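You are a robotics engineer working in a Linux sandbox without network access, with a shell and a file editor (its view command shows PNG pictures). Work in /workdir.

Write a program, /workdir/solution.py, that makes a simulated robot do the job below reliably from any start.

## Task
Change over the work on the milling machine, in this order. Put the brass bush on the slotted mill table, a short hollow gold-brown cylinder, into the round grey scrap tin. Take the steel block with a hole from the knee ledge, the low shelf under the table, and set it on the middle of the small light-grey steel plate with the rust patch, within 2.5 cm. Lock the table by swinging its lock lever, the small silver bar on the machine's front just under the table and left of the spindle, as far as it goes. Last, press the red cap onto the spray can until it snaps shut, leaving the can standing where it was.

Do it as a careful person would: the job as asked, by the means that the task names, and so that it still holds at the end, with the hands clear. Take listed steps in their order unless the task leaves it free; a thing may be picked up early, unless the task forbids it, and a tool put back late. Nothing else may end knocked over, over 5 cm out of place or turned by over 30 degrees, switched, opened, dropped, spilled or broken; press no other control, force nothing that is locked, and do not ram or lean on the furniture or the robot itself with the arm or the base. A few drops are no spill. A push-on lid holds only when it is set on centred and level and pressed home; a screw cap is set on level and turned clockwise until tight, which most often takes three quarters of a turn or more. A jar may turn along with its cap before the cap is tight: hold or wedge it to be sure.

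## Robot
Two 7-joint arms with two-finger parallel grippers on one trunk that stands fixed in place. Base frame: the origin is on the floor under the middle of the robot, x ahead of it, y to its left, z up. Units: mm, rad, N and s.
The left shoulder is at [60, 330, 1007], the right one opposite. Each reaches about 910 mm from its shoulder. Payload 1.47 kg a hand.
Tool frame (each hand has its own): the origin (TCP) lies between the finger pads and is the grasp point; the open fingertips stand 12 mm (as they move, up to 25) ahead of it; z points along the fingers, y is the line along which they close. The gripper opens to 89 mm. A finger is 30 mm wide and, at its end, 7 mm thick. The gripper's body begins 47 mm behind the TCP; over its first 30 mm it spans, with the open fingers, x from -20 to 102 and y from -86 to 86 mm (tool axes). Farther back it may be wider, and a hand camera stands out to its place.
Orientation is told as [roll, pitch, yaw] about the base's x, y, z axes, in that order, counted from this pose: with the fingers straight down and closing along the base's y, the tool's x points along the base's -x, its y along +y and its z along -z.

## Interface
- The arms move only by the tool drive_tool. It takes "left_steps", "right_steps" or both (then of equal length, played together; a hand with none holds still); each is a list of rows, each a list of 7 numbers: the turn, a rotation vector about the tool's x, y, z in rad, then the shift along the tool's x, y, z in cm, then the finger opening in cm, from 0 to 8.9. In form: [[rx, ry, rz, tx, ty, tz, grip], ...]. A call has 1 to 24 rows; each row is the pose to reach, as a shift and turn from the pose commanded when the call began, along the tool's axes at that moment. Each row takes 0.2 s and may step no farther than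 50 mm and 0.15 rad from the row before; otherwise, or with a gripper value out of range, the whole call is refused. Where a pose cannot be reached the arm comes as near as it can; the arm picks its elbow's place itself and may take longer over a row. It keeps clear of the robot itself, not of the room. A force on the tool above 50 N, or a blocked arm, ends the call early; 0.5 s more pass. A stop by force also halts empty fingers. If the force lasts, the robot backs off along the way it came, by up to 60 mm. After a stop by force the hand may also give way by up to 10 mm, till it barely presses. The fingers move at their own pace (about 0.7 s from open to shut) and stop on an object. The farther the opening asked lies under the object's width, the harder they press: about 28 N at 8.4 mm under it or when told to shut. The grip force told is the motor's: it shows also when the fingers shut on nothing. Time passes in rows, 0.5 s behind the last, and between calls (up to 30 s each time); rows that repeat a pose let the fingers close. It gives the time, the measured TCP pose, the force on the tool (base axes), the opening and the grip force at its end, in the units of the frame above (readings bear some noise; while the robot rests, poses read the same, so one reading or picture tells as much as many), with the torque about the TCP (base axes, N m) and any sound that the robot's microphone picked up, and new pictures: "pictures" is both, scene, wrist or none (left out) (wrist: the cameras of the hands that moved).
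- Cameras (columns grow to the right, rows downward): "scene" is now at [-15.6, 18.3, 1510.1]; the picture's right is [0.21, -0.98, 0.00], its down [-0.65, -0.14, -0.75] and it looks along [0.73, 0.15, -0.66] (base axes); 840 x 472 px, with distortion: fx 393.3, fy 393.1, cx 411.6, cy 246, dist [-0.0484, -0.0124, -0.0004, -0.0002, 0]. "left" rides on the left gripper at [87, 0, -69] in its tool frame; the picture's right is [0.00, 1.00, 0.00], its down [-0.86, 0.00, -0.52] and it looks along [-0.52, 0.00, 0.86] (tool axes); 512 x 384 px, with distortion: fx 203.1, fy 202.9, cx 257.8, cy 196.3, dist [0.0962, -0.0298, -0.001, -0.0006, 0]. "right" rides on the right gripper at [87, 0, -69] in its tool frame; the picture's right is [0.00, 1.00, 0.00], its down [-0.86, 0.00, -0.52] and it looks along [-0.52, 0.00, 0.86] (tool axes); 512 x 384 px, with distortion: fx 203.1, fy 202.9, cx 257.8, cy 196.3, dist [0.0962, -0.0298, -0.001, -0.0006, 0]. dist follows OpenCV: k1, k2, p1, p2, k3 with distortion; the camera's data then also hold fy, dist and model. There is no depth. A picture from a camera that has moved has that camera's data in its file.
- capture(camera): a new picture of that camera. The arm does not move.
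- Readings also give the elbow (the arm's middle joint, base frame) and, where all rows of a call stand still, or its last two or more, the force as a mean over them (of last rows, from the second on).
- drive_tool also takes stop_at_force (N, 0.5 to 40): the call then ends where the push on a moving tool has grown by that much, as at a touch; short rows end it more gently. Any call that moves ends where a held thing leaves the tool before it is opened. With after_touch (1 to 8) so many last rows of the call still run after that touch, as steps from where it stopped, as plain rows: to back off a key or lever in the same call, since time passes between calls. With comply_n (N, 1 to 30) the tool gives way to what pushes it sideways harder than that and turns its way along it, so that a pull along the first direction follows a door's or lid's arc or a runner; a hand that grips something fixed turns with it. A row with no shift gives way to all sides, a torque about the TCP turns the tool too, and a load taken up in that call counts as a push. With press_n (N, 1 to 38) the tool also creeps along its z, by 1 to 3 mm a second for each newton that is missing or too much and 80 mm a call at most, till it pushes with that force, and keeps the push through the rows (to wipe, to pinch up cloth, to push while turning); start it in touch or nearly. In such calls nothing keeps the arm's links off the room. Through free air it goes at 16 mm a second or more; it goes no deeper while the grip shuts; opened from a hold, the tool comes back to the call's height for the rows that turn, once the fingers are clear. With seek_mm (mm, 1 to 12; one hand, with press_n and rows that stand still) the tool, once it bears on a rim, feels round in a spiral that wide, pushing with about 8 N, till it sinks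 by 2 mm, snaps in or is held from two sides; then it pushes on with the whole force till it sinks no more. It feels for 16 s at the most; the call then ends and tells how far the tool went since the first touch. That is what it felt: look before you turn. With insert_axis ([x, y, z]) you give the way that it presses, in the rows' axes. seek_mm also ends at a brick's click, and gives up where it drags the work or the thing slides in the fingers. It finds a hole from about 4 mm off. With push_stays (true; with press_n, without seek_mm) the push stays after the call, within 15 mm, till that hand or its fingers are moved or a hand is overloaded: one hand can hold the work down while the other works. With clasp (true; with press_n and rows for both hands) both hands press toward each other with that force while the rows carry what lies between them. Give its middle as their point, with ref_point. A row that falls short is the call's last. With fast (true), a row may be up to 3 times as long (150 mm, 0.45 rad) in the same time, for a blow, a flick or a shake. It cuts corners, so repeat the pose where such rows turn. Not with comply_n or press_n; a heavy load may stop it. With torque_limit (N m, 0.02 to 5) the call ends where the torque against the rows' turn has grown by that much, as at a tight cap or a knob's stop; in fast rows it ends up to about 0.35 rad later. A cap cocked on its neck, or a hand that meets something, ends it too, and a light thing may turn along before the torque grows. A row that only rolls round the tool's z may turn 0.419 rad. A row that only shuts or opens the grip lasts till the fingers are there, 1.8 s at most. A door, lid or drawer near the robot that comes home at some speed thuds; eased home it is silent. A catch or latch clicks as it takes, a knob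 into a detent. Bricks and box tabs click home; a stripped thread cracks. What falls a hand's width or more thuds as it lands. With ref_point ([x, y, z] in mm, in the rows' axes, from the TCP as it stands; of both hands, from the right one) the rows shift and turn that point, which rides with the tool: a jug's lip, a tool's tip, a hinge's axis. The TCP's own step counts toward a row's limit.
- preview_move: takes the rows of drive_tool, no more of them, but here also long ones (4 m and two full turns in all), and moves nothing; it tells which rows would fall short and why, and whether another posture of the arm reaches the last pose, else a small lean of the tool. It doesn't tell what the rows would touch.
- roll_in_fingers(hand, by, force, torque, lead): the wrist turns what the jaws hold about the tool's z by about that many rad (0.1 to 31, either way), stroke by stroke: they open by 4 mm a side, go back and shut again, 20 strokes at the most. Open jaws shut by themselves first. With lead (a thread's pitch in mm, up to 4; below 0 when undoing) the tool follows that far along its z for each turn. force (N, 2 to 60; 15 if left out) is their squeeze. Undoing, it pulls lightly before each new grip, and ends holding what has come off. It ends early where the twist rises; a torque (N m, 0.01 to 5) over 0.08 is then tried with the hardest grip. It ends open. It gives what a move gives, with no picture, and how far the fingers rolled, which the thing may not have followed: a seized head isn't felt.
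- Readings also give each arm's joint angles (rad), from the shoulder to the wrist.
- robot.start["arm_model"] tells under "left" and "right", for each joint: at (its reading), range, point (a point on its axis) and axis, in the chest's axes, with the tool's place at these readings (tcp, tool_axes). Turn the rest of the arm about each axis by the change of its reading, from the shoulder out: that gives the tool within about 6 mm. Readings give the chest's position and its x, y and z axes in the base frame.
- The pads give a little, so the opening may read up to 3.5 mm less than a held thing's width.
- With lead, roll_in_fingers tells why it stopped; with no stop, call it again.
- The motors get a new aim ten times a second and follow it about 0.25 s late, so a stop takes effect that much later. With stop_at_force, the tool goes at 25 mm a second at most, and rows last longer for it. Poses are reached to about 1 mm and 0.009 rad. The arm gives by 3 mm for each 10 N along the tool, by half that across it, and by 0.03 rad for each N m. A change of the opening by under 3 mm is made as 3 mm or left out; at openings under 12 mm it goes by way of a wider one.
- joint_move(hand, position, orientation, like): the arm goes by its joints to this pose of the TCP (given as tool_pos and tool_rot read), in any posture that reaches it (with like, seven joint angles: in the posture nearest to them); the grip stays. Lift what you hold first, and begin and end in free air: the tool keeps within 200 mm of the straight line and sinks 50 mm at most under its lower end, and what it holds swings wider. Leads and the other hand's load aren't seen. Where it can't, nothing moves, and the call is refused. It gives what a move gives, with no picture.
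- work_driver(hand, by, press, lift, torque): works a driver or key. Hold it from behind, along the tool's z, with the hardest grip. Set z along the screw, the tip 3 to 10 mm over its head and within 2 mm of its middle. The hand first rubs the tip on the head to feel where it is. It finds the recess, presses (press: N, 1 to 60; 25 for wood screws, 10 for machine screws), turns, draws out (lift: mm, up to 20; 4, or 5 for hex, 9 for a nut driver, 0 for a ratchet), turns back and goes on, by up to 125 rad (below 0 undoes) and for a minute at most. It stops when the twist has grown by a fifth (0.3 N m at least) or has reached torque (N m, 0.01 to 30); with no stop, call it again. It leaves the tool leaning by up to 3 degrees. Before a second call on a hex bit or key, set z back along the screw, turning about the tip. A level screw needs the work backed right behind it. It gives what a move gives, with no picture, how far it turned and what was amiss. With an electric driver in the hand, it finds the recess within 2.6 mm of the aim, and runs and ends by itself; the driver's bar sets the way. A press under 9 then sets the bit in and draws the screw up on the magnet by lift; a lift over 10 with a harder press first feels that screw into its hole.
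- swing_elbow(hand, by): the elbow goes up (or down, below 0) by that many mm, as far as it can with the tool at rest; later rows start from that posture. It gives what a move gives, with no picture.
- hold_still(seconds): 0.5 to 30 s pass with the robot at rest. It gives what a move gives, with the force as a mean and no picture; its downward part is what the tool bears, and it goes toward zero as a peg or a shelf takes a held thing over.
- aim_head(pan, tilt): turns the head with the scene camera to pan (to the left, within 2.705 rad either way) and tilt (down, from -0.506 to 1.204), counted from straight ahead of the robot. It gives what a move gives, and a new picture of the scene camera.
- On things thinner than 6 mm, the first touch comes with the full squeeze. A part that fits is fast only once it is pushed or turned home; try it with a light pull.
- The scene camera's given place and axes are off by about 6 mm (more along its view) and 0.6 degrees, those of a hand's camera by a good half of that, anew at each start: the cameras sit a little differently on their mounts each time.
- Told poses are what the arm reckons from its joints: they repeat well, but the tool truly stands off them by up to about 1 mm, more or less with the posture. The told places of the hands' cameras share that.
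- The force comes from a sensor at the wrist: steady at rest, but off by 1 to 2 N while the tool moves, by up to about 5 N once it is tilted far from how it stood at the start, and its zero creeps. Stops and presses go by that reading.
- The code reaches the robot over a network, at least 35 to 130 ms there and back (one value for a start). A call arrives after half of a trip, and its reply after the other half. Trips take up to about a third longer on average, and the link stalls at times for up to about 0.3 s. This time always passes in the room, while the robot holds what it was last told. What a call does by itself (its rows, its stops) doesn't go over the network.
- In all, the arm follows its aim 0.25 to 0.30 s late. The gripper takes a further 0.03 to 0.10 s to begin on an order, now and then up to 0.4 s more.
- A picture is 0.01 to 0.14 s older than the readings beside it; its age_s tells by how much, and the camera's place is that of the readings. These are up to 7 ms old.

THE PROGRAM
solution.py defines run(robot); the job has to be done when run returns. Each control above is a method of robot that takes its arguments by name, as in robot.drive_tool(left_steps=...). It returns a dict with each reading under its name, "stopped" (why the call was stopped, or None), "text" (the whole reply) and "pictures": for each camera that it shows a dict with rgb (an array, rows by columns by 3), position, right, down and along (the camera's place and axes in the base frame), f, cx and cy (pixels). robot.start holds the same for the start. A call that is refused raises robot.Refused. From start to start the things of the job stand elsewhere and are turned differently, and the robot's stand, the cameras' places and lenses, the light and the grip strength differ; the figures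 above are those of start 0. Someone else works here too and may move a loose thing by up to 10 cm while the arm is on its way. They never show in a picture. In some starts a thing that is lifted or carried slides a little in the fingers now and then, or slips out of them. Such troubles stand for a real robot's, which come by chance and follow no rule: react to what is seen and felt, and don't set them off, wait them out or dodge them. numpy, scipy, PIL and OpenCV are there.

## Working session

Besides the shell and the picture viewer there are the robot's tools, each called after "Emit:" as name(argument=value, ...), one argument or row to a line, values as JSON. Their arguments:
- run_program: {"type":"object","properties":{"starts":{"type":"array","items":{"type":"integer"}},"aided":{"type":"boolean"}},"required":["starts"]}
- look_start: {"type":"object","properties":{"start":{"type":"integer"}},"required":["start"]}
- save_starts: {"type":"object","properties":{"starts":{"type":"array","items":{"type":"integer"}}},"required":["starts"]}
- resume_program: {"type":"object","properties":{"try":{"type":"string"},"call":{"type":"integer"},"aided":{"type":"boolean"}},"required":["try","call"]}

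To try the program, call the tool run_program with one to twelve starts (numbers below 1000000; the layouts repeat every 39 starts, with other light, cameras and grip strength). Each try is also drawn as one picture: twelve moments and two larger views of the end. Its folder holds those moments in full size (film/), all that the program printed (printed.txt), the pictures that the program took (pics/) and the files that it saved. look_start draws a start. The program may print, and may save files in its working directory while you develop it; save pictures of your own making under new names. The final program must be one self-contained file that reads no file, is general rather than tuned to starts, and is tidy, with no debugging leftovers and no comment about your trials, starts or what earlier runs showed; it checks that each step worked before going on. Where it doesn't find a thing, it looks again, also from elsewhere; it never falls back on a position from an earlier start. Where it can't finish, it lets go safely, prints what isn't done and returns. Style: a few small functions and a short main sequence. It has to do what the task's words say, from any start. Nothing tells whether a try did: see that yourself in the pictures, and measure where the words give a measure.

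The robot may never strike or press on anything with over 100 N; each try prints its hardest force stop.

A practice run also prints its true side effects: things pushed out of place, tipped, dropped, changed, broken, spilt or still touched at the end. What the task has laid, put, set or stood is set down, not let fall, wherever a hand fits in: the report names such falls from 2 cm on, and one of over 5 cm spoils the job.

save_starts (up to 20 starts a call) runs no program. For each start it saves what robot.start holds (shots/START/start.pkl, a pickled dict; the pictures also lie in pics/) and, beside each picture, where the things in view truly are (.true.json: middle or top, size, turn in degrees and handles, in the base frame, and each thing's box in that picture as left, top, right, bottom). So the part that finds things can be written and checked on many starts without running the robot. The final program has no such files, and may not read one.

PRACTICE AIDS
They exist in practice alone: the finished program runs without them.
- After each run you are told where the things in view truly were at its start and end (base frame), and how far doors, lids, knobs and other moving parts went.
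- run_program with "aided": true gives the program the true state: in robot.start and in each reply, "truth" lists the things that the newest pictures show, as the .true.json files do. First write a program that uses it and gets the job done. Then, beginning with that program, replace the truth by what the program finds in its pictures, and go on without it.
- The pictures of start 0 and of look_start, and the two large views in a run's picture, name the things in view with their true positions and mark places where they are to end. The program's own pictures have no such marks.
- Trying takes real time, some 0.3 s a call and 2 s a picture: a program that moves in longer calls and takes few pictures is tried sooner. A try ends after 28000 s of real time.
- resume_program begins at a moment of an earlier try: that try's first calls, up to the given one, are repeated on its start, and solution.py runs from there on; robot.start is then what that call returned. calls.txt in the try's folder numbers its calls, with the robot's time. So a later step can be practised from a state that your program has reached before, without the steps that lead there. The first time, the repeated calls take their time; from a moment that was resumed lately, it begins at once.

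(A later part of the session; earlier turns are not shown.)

View /workdir/v/a.png

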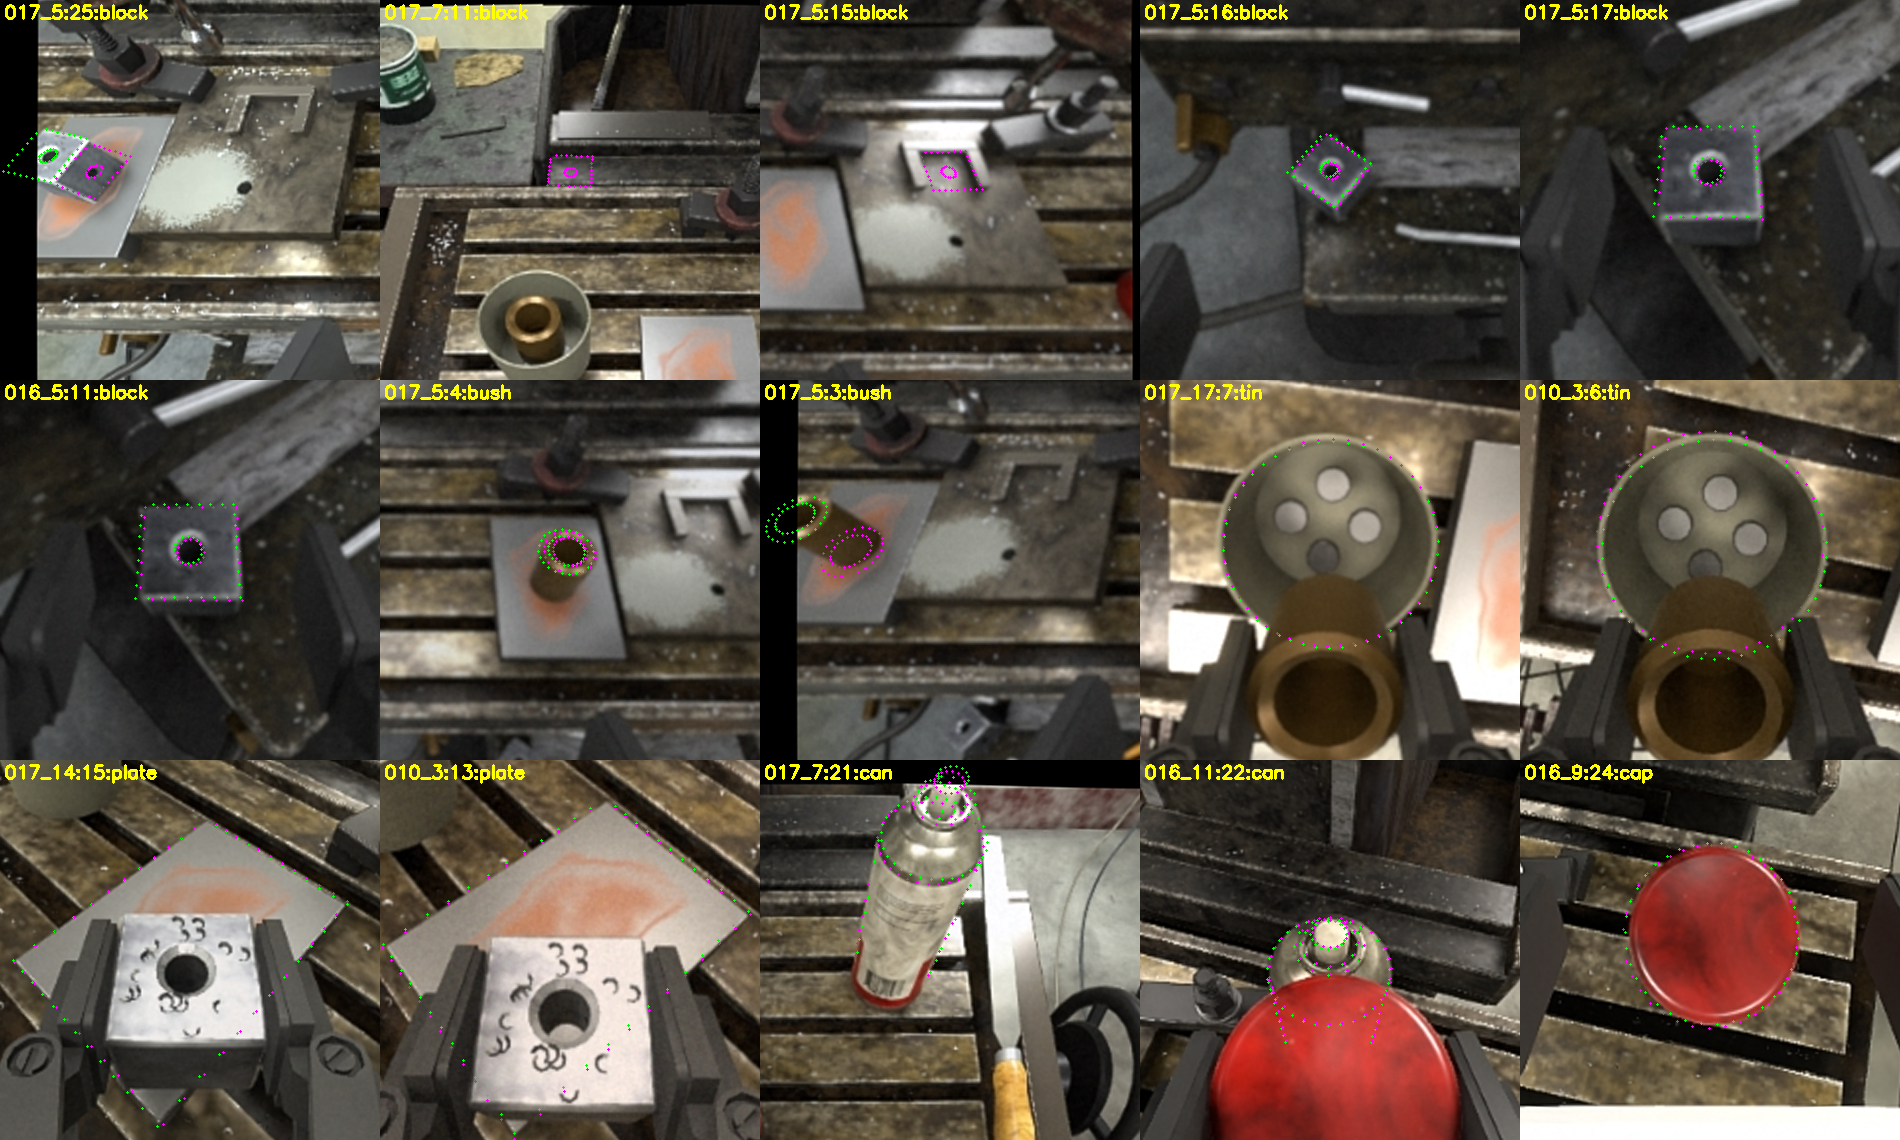

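```bash
cd /workdir && ls && wc -l src/*.py dev/*.py && cat src/a_head.py src/b_geom.py
```

```text
cam.py
cases.py
dbg.py
dev
dims.py
ds.py
ev.py
fake.py
fing.py
fing2.py
frames.py
kin.py
log.pkl
mka.sh
mm.py
mont.py
pics
runs
shots
show.py
solution.py
src
src_v1
start0
t1.py
t10.py
t2.py
t3.py
t4.py
t5.py
t6.py
t7.py
t8.py
t9.py
tab.py
v
   68 src/a_head.py
  150 src/b_geom.py
  130 src/c_hand.py
  146 src/d_see.py
  259 src/e_steps.py
   43 dev/aid.py
   66 dev/base.py
   25 dev/e1.py
   25 dev/e2.py
   62 dev/m1.py
   17 dev/res.py
   10 dev/x1.py
    8 dev/x2.py
 1009 total
"""Change over the work on the milling machine: bush into the tin, block onto the plate, lock the table, cap the can.

Places are in the machine's frame, which is found in the first pictures: origin on the floor under the spindle,
x into the machine, y to its left, z up, in mm. A thing's place is (x, y, height of its top, turn).
"""
import contextlib
import itertools
import math
from dataclasses import dataclass

import cv2
import numpy as np
from scipy.spatial.transform import Rotation
from scipy.stats import gmean

UP = np.array([0.0, 0.0, 1.0])
TOOL_AT_ZERO = np.diag([-1.0, 1.0, -1.0])
OPEN = 89.0
ATTEMPTS = 4

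# The machine's build.
TABLE_Z, LEDGE_Z = 940.0, 728.0
CLEAR_Z = 1070.0  # above the low things on the table
PORCH_X = -240.0  # free space in front of the table
SHAFT_Y = 124.0  # where the hand goes up and down there, so that what it lifts stays over a bare part of the ledge
LEVER_PIVOT = np.array([-155.0, 145.0, 815.0])
LEVER_TRAVEL = math.radians(70)

# Where a hand goes to look over the table and the ledge.
LEFT, MIDDLE, RIGHT = ((PORCH_X, y, 1150) for y in (260, 30, -220))
FAR_LEFT, FAR_RIGHT = (PORCH_X, 380, 1120), (PORCH_X, -320, 1180)
LEDGE, LEDGE_RIGHT = (PORCH_X, SHAFT_Y, 960), (PORCH_X - 30, 30, 900)

# What the arms keep clear of, as boxes with rounded corners: x from, to, y from, to, z from, to, radius.
MACHINE = [
    (-177, 120, -445, 490, 882, 940, 0),        # table
    (-130, 80, -530, -460, 770, 985, 0),        # handwheels
    (-130, 80, 505, 600, 770, 985, 0),
    (-140, 120, -275, 266, 740, 882, 0),        # saddle
    (-195, -140, -212, -192, 790, 845, 0),      # saddle lock lever
    (-277, 120, -168, 164, 0, 728, 0),          # knee
    (-390, -277, -90, 90, 0, 690, 0),           # its handwheel
    (-260, -195, -140, 0, 728, 762, 0),         # air gun
    (-110, 60, -72, 95, 940, 965, 0),           # fixture, its clamps and studs
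    (-10, 45, -160, 165, 940, 995, 0),
    (15, 15, 124, 124, 940, 1045, 12),
    (15, 15, -112, -112, 940, 1045, 12),
    (0, 0, 0, 0, 1025, 1090, 18),               # cutter and spindle
    (0, 0, 0, 0, 1085, 1400, 78),
    (-174, 400, -120, 100, 1380, 2100, 0),      # head
    (190, 500, -120, 120, 0, 2100, 0),          # column
    (-100, -15, -160, -70, 1310, 1400, 0),      # quill lock lever
    (25, 25, -240, -120, 1403, 1477, 37),       # feed lever
    (-70, 25, -340, -260, 1440, 1560, 10),
    (-290, -70, -510, -330, 1520, 1750, 10),
    (-105, -105, 175, 175, 1405, 1650, 80),     # lamp
    (-1600, -235, -1400, -520, 0, 1000, 0),     # bench and what stands on it
]
# The robot's own platform and mast, its shoulders, and its arms when they are parked, in the base frame.
TRUNK = [(-150, 175, -440, 440, 0, 745, 0), (-60, -60, 0, 0, 0, 1650, 50)]
SHOULDERS = [(60, 60, 330, 330, 0, 1085, 80), (60, 60, -330, -330, 0, 1085, 80)]
PARKED = {"left": [(20, 60, 240, 330, 1085, 1400, 70), (60, 220, 330, 720, 1120, 1400, 70)],
          "right": [(20, 60, -330, -240, 1085, 1400, 70), (60, 220, -720, -330, 1120, 1400, 70)]}


class Failed(Exception):
    """A step, or one attempt at it, did not work."""


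# ---------------------------------------------------------------- geometry

def about_z(angle):
    return Rotation.from_rotvec(UP * angle).as_matrix()


def wrap(angle, period):
    return (angle + period / 2) % period - period / 2


def aim(heading, tilt):
    """Tool axes with the fingers leaning forward by tilt along heading, and the camera on top."""
    return Rotation.from_euler("ZYZ", [heading, math.pi - tilt, math.pi]).as_matrix()


def tips_ahead(opening):
    """How far the fingertips, which swing on links, stand ahead of the TCP."""
    return math.sqrt(55 ** 2 - (opening / 2 - 9) ** 2) - 30


def hand_balls(opening):
    """Balls (x, y, z, radius) in the tool frame that cover the hand; the fingers count as thin."""
    half, tip = opening / 2, tips_ahead(opening)
    balls = [(92, 0, -78, 27), (60, 0, -105, 14), (0, 0, -140, 44), (0, 0, -190, 46), (0, 0, -245, 54)]
    for side in (1, -1):
        balls += [(x, side * (half + 4), tip - back, 0) for x in (-9, 9) for back in (6, 32)]
        balls += [(0, side * (half + 24), tip - 62, 18), (0, side * (half / 2 + 46), -65, 18),
                  (0, side * 22, -68, 22), (0, side * 14, -100, 36)]
    return np.array(balls, float)


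def room_to(boxes, centres, radii):
    """The smallest gap between boxes and each set of balls."""
    boxes = np.array(boxes, float)
    at = centres[:, :, None, :]
    out = np.maximum(np.maximum(boxes[:, 0:6:2] - at, at - boxes[:, 1:6:2]), 0)
    level = np.maximum(np.hypot(out[..., 0], out[..., 1]) - boxes[:, 6], 0)
    gap = np.hypot(level, out[..., 2])
    return (np.where(gap > 0, gap, -5).min(2) - radii).min(1)


class Arm:
    """Kinematics of one arm in the machine's frame, for many postures at once."""

    def __init__(self, start, name, frame):
        model, chest = start["arm_model"][name], np.array(start["chest position"])
        self.frame = frame
        self.rest = np.array(model["at"])
        self.points = frame.point(np.array(model["point"]) + chest)
        self.axes = np.array(model["axis"]) @ frame.axes
        self.tcp = frame.point(np.array(model["tcp"]) + chest)
        self.tool = frame.axes.T @ np.array(model["tool_axes"]).T
        self.low, self.high = np.array(model["range"]).T
        self.low[3] = 0.42  # the elbow is straight here
        self.shoulder = self.points[0]
        self.body = TRUNK + PARKED["right" if name == "left" else "left"]

    def forward(self, joints):
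        turn, shift = np.tile(np.eye(3), (len(joints), 1, 1)), np.zeros((len(joints), 3))
        points, axes = [], []
        for point, axis, angle in zip(self.points, self.axes, (joints - self.rest).T):
            points.append(turn @ point + shift)
            axes.append(turn @ axis)
            turn = turn @ Rotation.from_rotvec(np.outer(angle, axis)).as_matrix()
            shift = points[-1] - turn @ point
        return turn @ self.tcp + shift, turn @ self.tool, np.stack(points, 1), np.stack(axes, 1)

    def inverse(self, joints, places, turns, rounds):
        """Least-motion steps toward the poses, as the robot takes them; also the miss in mm."""
        for left in range(rounds, -1, -1):
            tcp, tool, points, axes = self.forward(joints)
            miss = np.hstack([(places - tcp) / 300, Rotation.from_matrix(turns @ tool.transpose(0, 2, 1)).as_rotvec()])
            if not left:
                return joints, 300 * np.linalg.norm(miss, axis=1)
            slope = np.concatenate([np.cross(axes, tcp[:, None] - points) / 300, axes], 2)
            pull = np.linalg.solve(slope.transpose(0, 2, 1) @ slope + 1e-3 * np.eye(6), miss[..., None])
            step = (slope @ pull)[..., 0]
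            joints = np.clip(joints + step / np.maximum(1, abs(step).max(1, keepdims=True) / 0.3), self.low, self.high)

    def elbow_up(self, places, turns, lean):
        """Postures for the poses with the elbow up, leaning sideways by about lean."""
        wrist = places - 247 * turns[:, :, 2] - self.shoulder
        joints = np.tile([0, -0.2, 0, 1.9, 0, 0.8, 0.0], (len(places), 1))
        joints[:, 0] = (np.arctan2(wrist[:, 1], wrist[:, 0]) + self.frame.yaw + lean) * self.axes[0, 2]
        joints[:, 2] = -lean * self.axes[0, 2]
        return self.inverse(joints, places, turns, 25)[0]

    def posture(self, heading, lean, elbow, wrist):
        return np.array([(heading + self.frame.yaw) * self.axes[0, 2], lean, 0, elbow, 0, wrist, 0])

    def way(self, start, goal, boxes, variant=0):
        """Postures from start to goal in short hops: direct if there is room, else with the hand drawn in."""
        hands = self.forward(np.array([start, goal]))[0] - self.shoulder
        first, last = (self.posture(math.atan2(y, x), -0.75, 2.15, 1.8) for x, y, _ in hands)
        plain = np.array([[start, *vias, goal] for vias in itertools.product((start, first, last), (first, last, goal))])
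        varied = np.tile(plain, (8, 1, 1))
        varied[:, 1:3] += np.random.default_rng(variant).normal(0, 0.2, (len(varied), 2, 7))
        ways = np.clip(varied if variant else np.vstack([plain, varied]), self.low, self.high)
        passed = np.linspace(ways[:, :-1], ways[:, 1:], 11, axis=2)[:, :, 1:]
        rooms = self.room(passed.reshape(-1, 7), OPEN, boxes).reshape(len(ways), -1)
        lengths = np.linalg.norm(np.diff(ways, axis=1), axis=2)
        price = (np.repeat(lengths, 10, 1) * (1 + (np.maximum(55 - rooms, 0) / 15) ** 3)).sum(1)
        price[-len(varied):] *= 1.3
        if rooms[price.argmin()].min() < 3:
            return None
        hops = [np.linspace(a, b, 2 + int(abs(b - a)[:6].max()))[1:]
                for a, b in itertools.pairwise(ways[price.argmin()]) if abs(b - a).max() > 0.01]
        return np.vstack(hops or [goal])

    def room(self, joints, opening, boxes):
        """The smallest gap between each posture and the boxes or the rest of the robot."""
        tcp, tool, points, _ = self.forward(joints)
        balls = hand_balls(opening)
        hand = np.concatenate([tcp[:, None] + balls[:, :3] @ tool.transpose(0, 2, 1), points[:, 5:6]], 1)
        radii = np.append(balls[:, 3], 62)
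        links = np.stack([points[:, 3] + share * (points[:, 5] - points[:, 3]) for share in (0, 0.3, 0.65)], 1)
        return np.min([room_to(boxes, hand, radii), room_to(boxes, links, 72),
                       room_to(self.body + SHOULDERS, self.frame.to_base(hand), radii),
                       room_to(self.body, self.frame.to_base(links), 72)], 0)

    def trace(self, joints, routes, boxes):
        """Follow routes of (place, axes, opening); gives the least room (mm) and joint slack (rad) on each."""
        room, slack = np.full(len(joints), np.inf), np.full(len(joints), np.inf)
        for leg in zip(*routes):
            places, turns, openings = (np.array(part) for part in zip(*leg))
            tcp, tool, _, _ = self.forward(joints)
            swing = Rotation.from_matrix(turns @ tool.transpose(0, 2, 1)).as_rotvec()
            count = 1 + int(max(np.linalg.norm(places - tcp, axis=1).max() / 40, abs(swing).max() / 0.2))
            for share in np.arange(1, count + 1) / count:
                joints, miss = self.inverse(joints, tcp + share * (places - tcp),
                                            Rotation.from_rotvec(share * swing).as_matrix() @ tool, 3)
                room = np.minimum(room, self.room(joints, openings[0], boxes))
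                free = np.minimum(joints - self.low, self.high - joints).min(1)
                slack = np.minimum(slack, np.where(miss < 2, free, -1))
        return room, slack


class Frame:
    """Where the machine stands in the base frame."""

    def __init__(self, x=0.0, y=0.0, yaw=0.0):
        self.origin, self.yaw, self.axes = np.array([x, y, 0.0]), yaw, about_z(yaw)

    def point(self, in_base):
        return (in_base - self.origin) @ self.axes

    def to_base(self, point):
        return point @ self.axes.T + self.origin
```

```bash
cd /workdir && cat src/c_hand.py src/d_see.py
```

```text
# ---------------------------------------------------------------- moving

class Hand:
    """One arm with its gripper and camera, commanded in the machine's frame."""

    def __init__(self, job, name):
        self.job, self.robot, self.name = job, job.robot, name
        self.arm = Arm(self.robot.start, name, job.frame)
        self.opening, self.parked, self.trail, self.heard = OPEN, False, [], ""

    def read(self, what):
        return np.array(self.job.reply[f"{self.name}_{what}"])

    @property
    def place(self):
        return self.job.frame.point(self.read("tool_pos"))

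    @property
    def axes(self):
        return self.job.frame.axes.T @ Rotation.from_euler("xyz", self.read("tool_rot")).as_matrix() @ TOOL_AT_ZERO

    @property
    def force(self):
        return self.read("ft_force") @ self.job.frame.axes

    @property
    def holding(self):
        return self.opening == 0 and self.read("gripper_width") > 20

    def bearing(self, place):
        return math.atan2(*(place[:2] - self.arm.shoulder[:2])[::-1])

    def drive(self, poses, **limits):
        """One call through the poses; gives why it stopped early, or None."""
        place, axes = self.place, self.axes
        rows = [[*Rotation.from_matrix(axes.T @ turn).as_rotvec().tolist(), *((to - place) @ axes / 10).tolist(),
                 self.opening / 10] for to, turn in poses]
        self.job.reply = self.robot.drive_tool(**{self.name + "_steps": rows}, **limits)
        self.heard += "".join(line for line in self.job.reply["text"].splitlines() if line.startswith("heard"))
        return self.job.reply["stopped"]

    def line(self, place, axes=None, step=30.0, **limits):
        """Go straight, easing in and out; gives why it stopped early, or None."""
        start, turn = self.place, self.axes
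        swing = Rotation.from_matrix(turn.T @ (turn if axes is None else axes)).as_rotvec()
        count = math.ceil(1.57 * max(np.linalg.norm(place - start) / step, np.linalg.norm(swing) / 0.13, 0.1))
        poses = [(start + share * (place - start), turn @ Rotation.from_rotvec(share * swing).as_matrix())
                 for share in (1 - np.cos(np.arange(1, count + 1) / count * math.pi)) / 2]
        for first in range(0, count, 24):
            stopped = self.drive(poses[first:first + 24], **limits)
            if stopped:
                return stopped
        return None

    def move(self, place, axes=None, **how):
        self.trail.append((self.place, self.axes))
        stopped = self.line(place, axes, **how)
        if stopped or np.linalg.norm(self.place - place) > 6:
            raise Failed(f"the {self.name} hand did not get through ({stopped or 'out of reach'})")

    def follow(self, route, **how):
        for place, axes, _ in route:
            self.move(place, axes, **how)

    def hop(self, joints):
        frame, (place, axes, _, _) = self.job.frame, self.arm.forward(joints[None])
        angles = Rotation.from_matrix(frame.axes @ axes[0] @ TOOL_AT_ZERO).as_euler("xyz")
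        self.job.reply = self.robot.joint_move(hand=self.name, position=frame.to_base(place[0]).tolist(),
                                               orientation=angles.tolist(), like=joints.tolist())
        if self.job.reply["stopped"]:
            raise Failed(f"the {self.name} arm was stopped ({self.job.reply['stopped']})")

    def swing(self, goal):
        """Go by the joints into a posture, by another way if the robot refuses one; tells whether there was a way."""
        for variant in range(4):
            way = self.arm.way(self.read("joint angles"), goal, self.job.boxes(), variant)
            if way is not None:
                with contextlib.suppress(self.robot.Refused):
                    for joints in way:
                        self.hop(joints)
                    return True
        return False

    def park(self):
        """Turn the arm out to its own side, clear of the work and of the other arm."""
        posture = self.arm.posture(1.25 if self.name == "left" else -1.25, -0.35, 1.9, 1.65)
        self.parked = self.parked or self.swing(posture)
        if not self.parked:
            raise Failed(f"no free way to park the {self.name} arm")

    def grip(self, opening):
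        self.opening = opening
        self.drive([(self.place, self.axes)] * 4)
        return float(self.read("gripper_width"))


def costs(hand, options, joints, boxes):
    """The price of each (preference, route): low with room to spare and slack in the joints, endless if blocked."""
    room, slack = hand.arm.trace(joints, [route for _, route in options], boxes)
    price = np.array([preference for preference, _ in options])
    price = price + 0.1 * np.maximum(20 - room, 0) ** 2 + 150 * np.maximum(0.45 - slack, 0) ** 2
    return np.where((room > 1) & (slack > 0.03), price, np.inf)


def best_from_here(hand, options, boxes):
    """The best of the routes for a hand that goes on from its present posture."""
    price = costs(hand, options, np.tile(hand.read("joint angles"), (len(options), 1)), boxes)
    if np.isinf(price.min()):
        raise Failed("no free way on from here")
    return options[price.argmin()][1]


def begin_best(hands, options_for, boxes):
    """Choose a hand, a posture and a route; park the other hand and bring this one to the route's start."""
    choices = []
    for hand in hands:
        options, leans = zip(*itertools.product(options_for(hand), (-0.7, 0, 0.7)))
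        places, turns, _ = (np.array(part) for part in zip(*[route[0] for _, route in options]))
        joints = hand.arm.elbow_up(places, turns, np.array(leans))
        price = costs(hand, options, joints, boxes) + 2 * np.abs(leans) + abs(joints[:, 4]) + 1.5 * hand.parked
        choices += [(price[i], hand, options[i][1], joints[i]) for i in np.argsort(price)[:3] if np.isfinite(price[i])]
    for _, hand, route, joints in sorted(choices, key=lambda choice: choice[0]):
        for other in hands:
            if other is not hand:
                other.park()
        hand.parked = False
        if hand.swing(joints):
            return hand, route
    raise Failed("neither hand has a free way there")


# ---------------------------------------------------------------- seeing

class View:
    """A picture made ready for matching: undistorted, with its brightness, tints and edge directions."""

    def __init__(self, picture, frame, eye_error=0):
        lens = np.array([[picture["f"], 0, picture["cx"]], [0, picture["fy"], picture["cy"]], [0, 0, 1]])
        twice = np.diag([2, 2, 1]) @ lens
        height, width, _ = picture["rgb"].shape
        maps = cv2.initUndistortRectifyMap(lens, np.array(picture["dist"]), None, twice, (2 * width, 2 * height), 5)
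        rgb = cv2.remap(np.float32(picture["rgb"]), *maps, cv2.INTER_LINEAR, borderValue=[np.nan] * 3)
        logs = np.log(cv2.GaussianBlur(rgb, (9, 9), 1.4) + 8)
        slope = cv2.Sobel(logs, -1, 1, 0) + 1j * cv2.Sobel(logs, -1, 0, 1)
        edge = np.nan_to_num(slope ** 2).sum(2) / (cv2.GaussianBlur(np.nan_to_num(abs(slope) ** 2).sum(2), (0, 0), 5) + 0.02)
        self.edge = edge * (1 / (abs(edge) + 0.7))  # its phase is twice the direction across the edge
        self.light = logs.mean(2)
        self.tint = logs[..., 0] - logs[..., 1] + 1j * (logs[..., 1] - logs[..., 2])
        self.eye = frame.point(np.array(picture["position"])) + eye_error
        self.matrix = np.float32(twice @ np.array([picture[axis] for axis in ("right", "down", "along")]) @ frame.axes)

    def pixels(self, points):
        """Column + i row of each point."""
        u, v, depth = np.moveaxis(np.float32(points - self.eye) @ self.matrix.T, -1, 0)
        return (u + 1j * v) / np.maximum(depth, 1e-3)

    def read(self, layer, pixels):
        """The layer's values there, and NaN outside the picture."""
        rows, columns = np.rint(pixels.imag), np.rint(pixels.real)
        inside = (rows >= 0) & (rows < layer.shape[0]) & (columns >= 0) & (columns < layer.shape[1])
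        return np.where(inside, layer[np.int32(rows * inside), np.int32(columns * inside)], np.nan)

    def edge_fit(self, strokes):
        """How well edges in the picture run along each set of short strokes, from -1 to 1."""
        ends = self.pixels(strokes)
        along = ends[..., 1] - ends[..., 0] + 1e-6
        fit = -(self.read(self.edge, ends.mean(-1)) * along.conj() / along).real
        return np.nan_to_num(fit).mean(-1)

    def tint_fit(self, points, tint):
        """How well each set of points shows a tint (redness, its spread, yellowness, its spread), from 0 to 1."""
        seen = self.read(self.tint, self.pixels(points))
        off = ((seen.real - tint[0]) / tint[1]) ** 2 + ((seen.imag - tint[2]) / tint[3]) ** 2
        return np.nan_to_num(1 / (1 + off ** 2)).mean(-1)


def strokes(*corners, count):
    """Short strokes, as pairs of points, along the straight lines through the corners."""
    points = np.vstack([np.linspace(a, b, count + 1)[:-1] for a, b in itertools.pairwise(corners)] + [corners[-1]])
    return np.stack([points[:-1], points[1:]], 1)


def ring(radius, depth, count=24, arc=math.pi):
    """Strokes round a level circle under a thing's top; an arc is the part that faces the camera."""
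    return strokes(*[(radius * math.cos(a), radius * math.sin(a), -depth) for a in np.linspace(-arc, arc, count + 1)],
                   count=1)


def mirrored(line, axis):
    return np.vstack([line, line * np.where(np.arange(3) == axis, -1, 1)])


def sides(half_x, half_y, count):
    """The two pairs of opposite sides of a rectangle."""
    return [mirrored(strokes((-half_x, half_y, 0), (half_x, half_y, 0), count=count), 1),
            mirrored(strokes((half_x, -half_y, 0), (half_x, half_y, 0), count=count), 0)]


@dataclass
class Kind:
    """What a thing looks like, from the middle of its top."""
    width: float
    height: float
    period: float   # of its symmetry; 0 if it is round
    grounds: list   # x from, to, y from, to and z of what it may stand on
    lines: list     # sets of strokes, each of which has to show as edges
    faces: list     # (strokes, tint) that have to show; the first does not depend on the turn

    def placed(self, view, poses, points):
        """The points for each pose; a round thing is turned to face the camera."""
        turn = poses[:, 3] if self.period else np.arctan2(*(view.eye[:2] - poses[:, :2]).T[::-1])
        axes = np.float32(Rotation.from_rotvec(np.outer(-turn, UP)).as_matrix())
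        placed = np.float32(points.reshape(-1, 3)) @ axes + np.float32(poses[:, None, :3])
        return placed.reshape(len(poses), *points.shape)

    def tint_fits(self, view, poses):
        return (view.tint_fit(self.placed(view, poses, points[:, 0]), tint) for points, tint in self.faces)

    def fit(self, view, poses):
        edges = [view.edge_fit(self.placed(view, poses, line)) for line in self.lines]
        return gmean(np.maximum(edges, 0.01)) * gmean(np.array(list(self.tint_fits(view, poses))) + 0.05)


BRASS, RUST, RED = (0.25, 0.11, 0.6, 0.3), (0.26, 0.2, 0.25, 0.18), (1.05, 0.5, 0.17, 0.2)
STEEL, OLIVE, CREAM = (0, 0.09, 0.01, 0.08), (0.015, 0.065, 0.19, 0.07), (0.05, 0.08, 0.14, 0.1)
ON_TABLE, ON_PLATE, ON_CAN = ((-170, 110, -400, 450, z) for z in (TABLE_Z, TABLE_Z + 16, TABLE_Z + 130))
ON_LEDGE = (-277, -150, -168, 164, LEDGE_Z)
KINDS = {
    "cap": Kind(66, 46, 0, [ON_TABLE, ON_PLATE, ON_CAN], [ring(32, 4, 36)], [(ring(28, 2, 16), RED)]),
    "can": Kind(66, 161, 0, [ON_TABLE],
                [np.vstack([ring(8, 2, 16), ring(13, 10, 12), ring(16, 12, 12)]),
                 np.vstack([ring(32, 34, 32), mirrored(strokes((5, 32, -40), (5, 32, -150), count=8), 1)])],
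                [(np.vstack([ring(3, 0, 4), ring(22, 24, 8)]), CREAM), (ring(32.5, 155, 8, 0.9), RED)]),
    "bush": Kind(42, 45, 0, [ON_TABLE, ON_PLATE], [ring(21, 2), ring(13.8, 1)], [(ring(17, 0, 12), BRASS)]),
    "tin": Kind(86, 60, 0, [ON_TABLE], [ring(42, 0, 48)], [(np.vstack([ring(37, 0, 16), ring(38, 25, 12)]), OLIVE)]),
    "plate": Kind(100, 16, math.pi, [ON_TABLE], sides(70, 50, 12),
                  [(np.vstack([ring(10, 0, 4), ring(24, 0, 10)]), RUST), (np.vstack(sides(65, 45, 6)), STEEL)]),
    "block": Kind(42, 36, math.pi / 2, [ON_LEDGE, ON_TABLE, ON_PLATE], [*sides(20.8, 20.8, 8), ring(6, 2, 16)],
                  [(ring(16, 0, 12), STEEL)]),
}


def grid(*axes):
    return np.stack(np.meshgrid(*axes), -1).reshape(-1, len(axes))


def best_pose(fit, poses, steps):
    """The best fitting pose and its fit: the best of the given poses are improved in ever finer steps."""
    nudges = np.unique(grid(*[(-step, 0, step) for step in steps]), axis=0)
    for share, keep in ((0.6, 60), (0.4, 20), (0.25, 6), (0.15, 3), (0.1, 1), (0, 1)):
        fits = np.concatenate([fit(part) for part in np.array_split(poses, 1 + len(poses) // 4000)])
        poses = (poses[np.argsort(-fits)[:keep], None] + share * nudges).reshape(-1, len(steps))
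    return poses[0], fits.max()


def find(view, kind):
    """Where in the picture's reach the thing stands best, and how well it fits there."""
    spots = np.vstack([grid(np.arange(x0, x1, 3), np.arange(y0, y1, 3), z + kind.height, 0)
                       for x0, x1, y0, y1, z in kind.grounds])
    spots = spots[(np.linalg.norm(spots[:, :3] - view.eye, axis=1) < 480) & (spots[:, 2] < view.eye[2] - 50)]
    spots = spots[next(kind.tint_fits(view, spots)) > 0.25] if len(spots) else spots
    if not len(spots):
        return None, 0
    poses = spots[:, None] + np.outer(np.arange(0, kind.period or 0.1, 0.175), [0, 0, 0, 1])
    return best_pose(lambda poses: kind.fit(view, poses), poses.reshape(-1, 4), (3, 3, 0, 0.15 * bool(kind.period)))


def camera_error(view, hand):
    """How far a hand's camera sits off its told place, in the tool frame, by where it shows the open fingers."""
    fingers = mirrored(np.vstack([
        strokes((15, 52.7, -25), (15, 51.3, 9), count=12), strokes((15, 45, 11), (15, 51.3, 11), count=4),
        strokes((11, 44.5, 11), (-11, 44.5, 11), count=6), strokes((-15, 44.5, 7), (-15, 44.5, -23), count=10),
        ring(3.8, 0, 12)[..., ::-1] + (17, 52.6, -35.4)]), 1)
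    return best_pose(lambda errors: view.edge_fit((fingers - errors[:, None, None]) @ hand.axes.T + hand.place),
                     grid(*[np.arange(-14.0, 15)] * 3), (1, 1, 1))[0]
```

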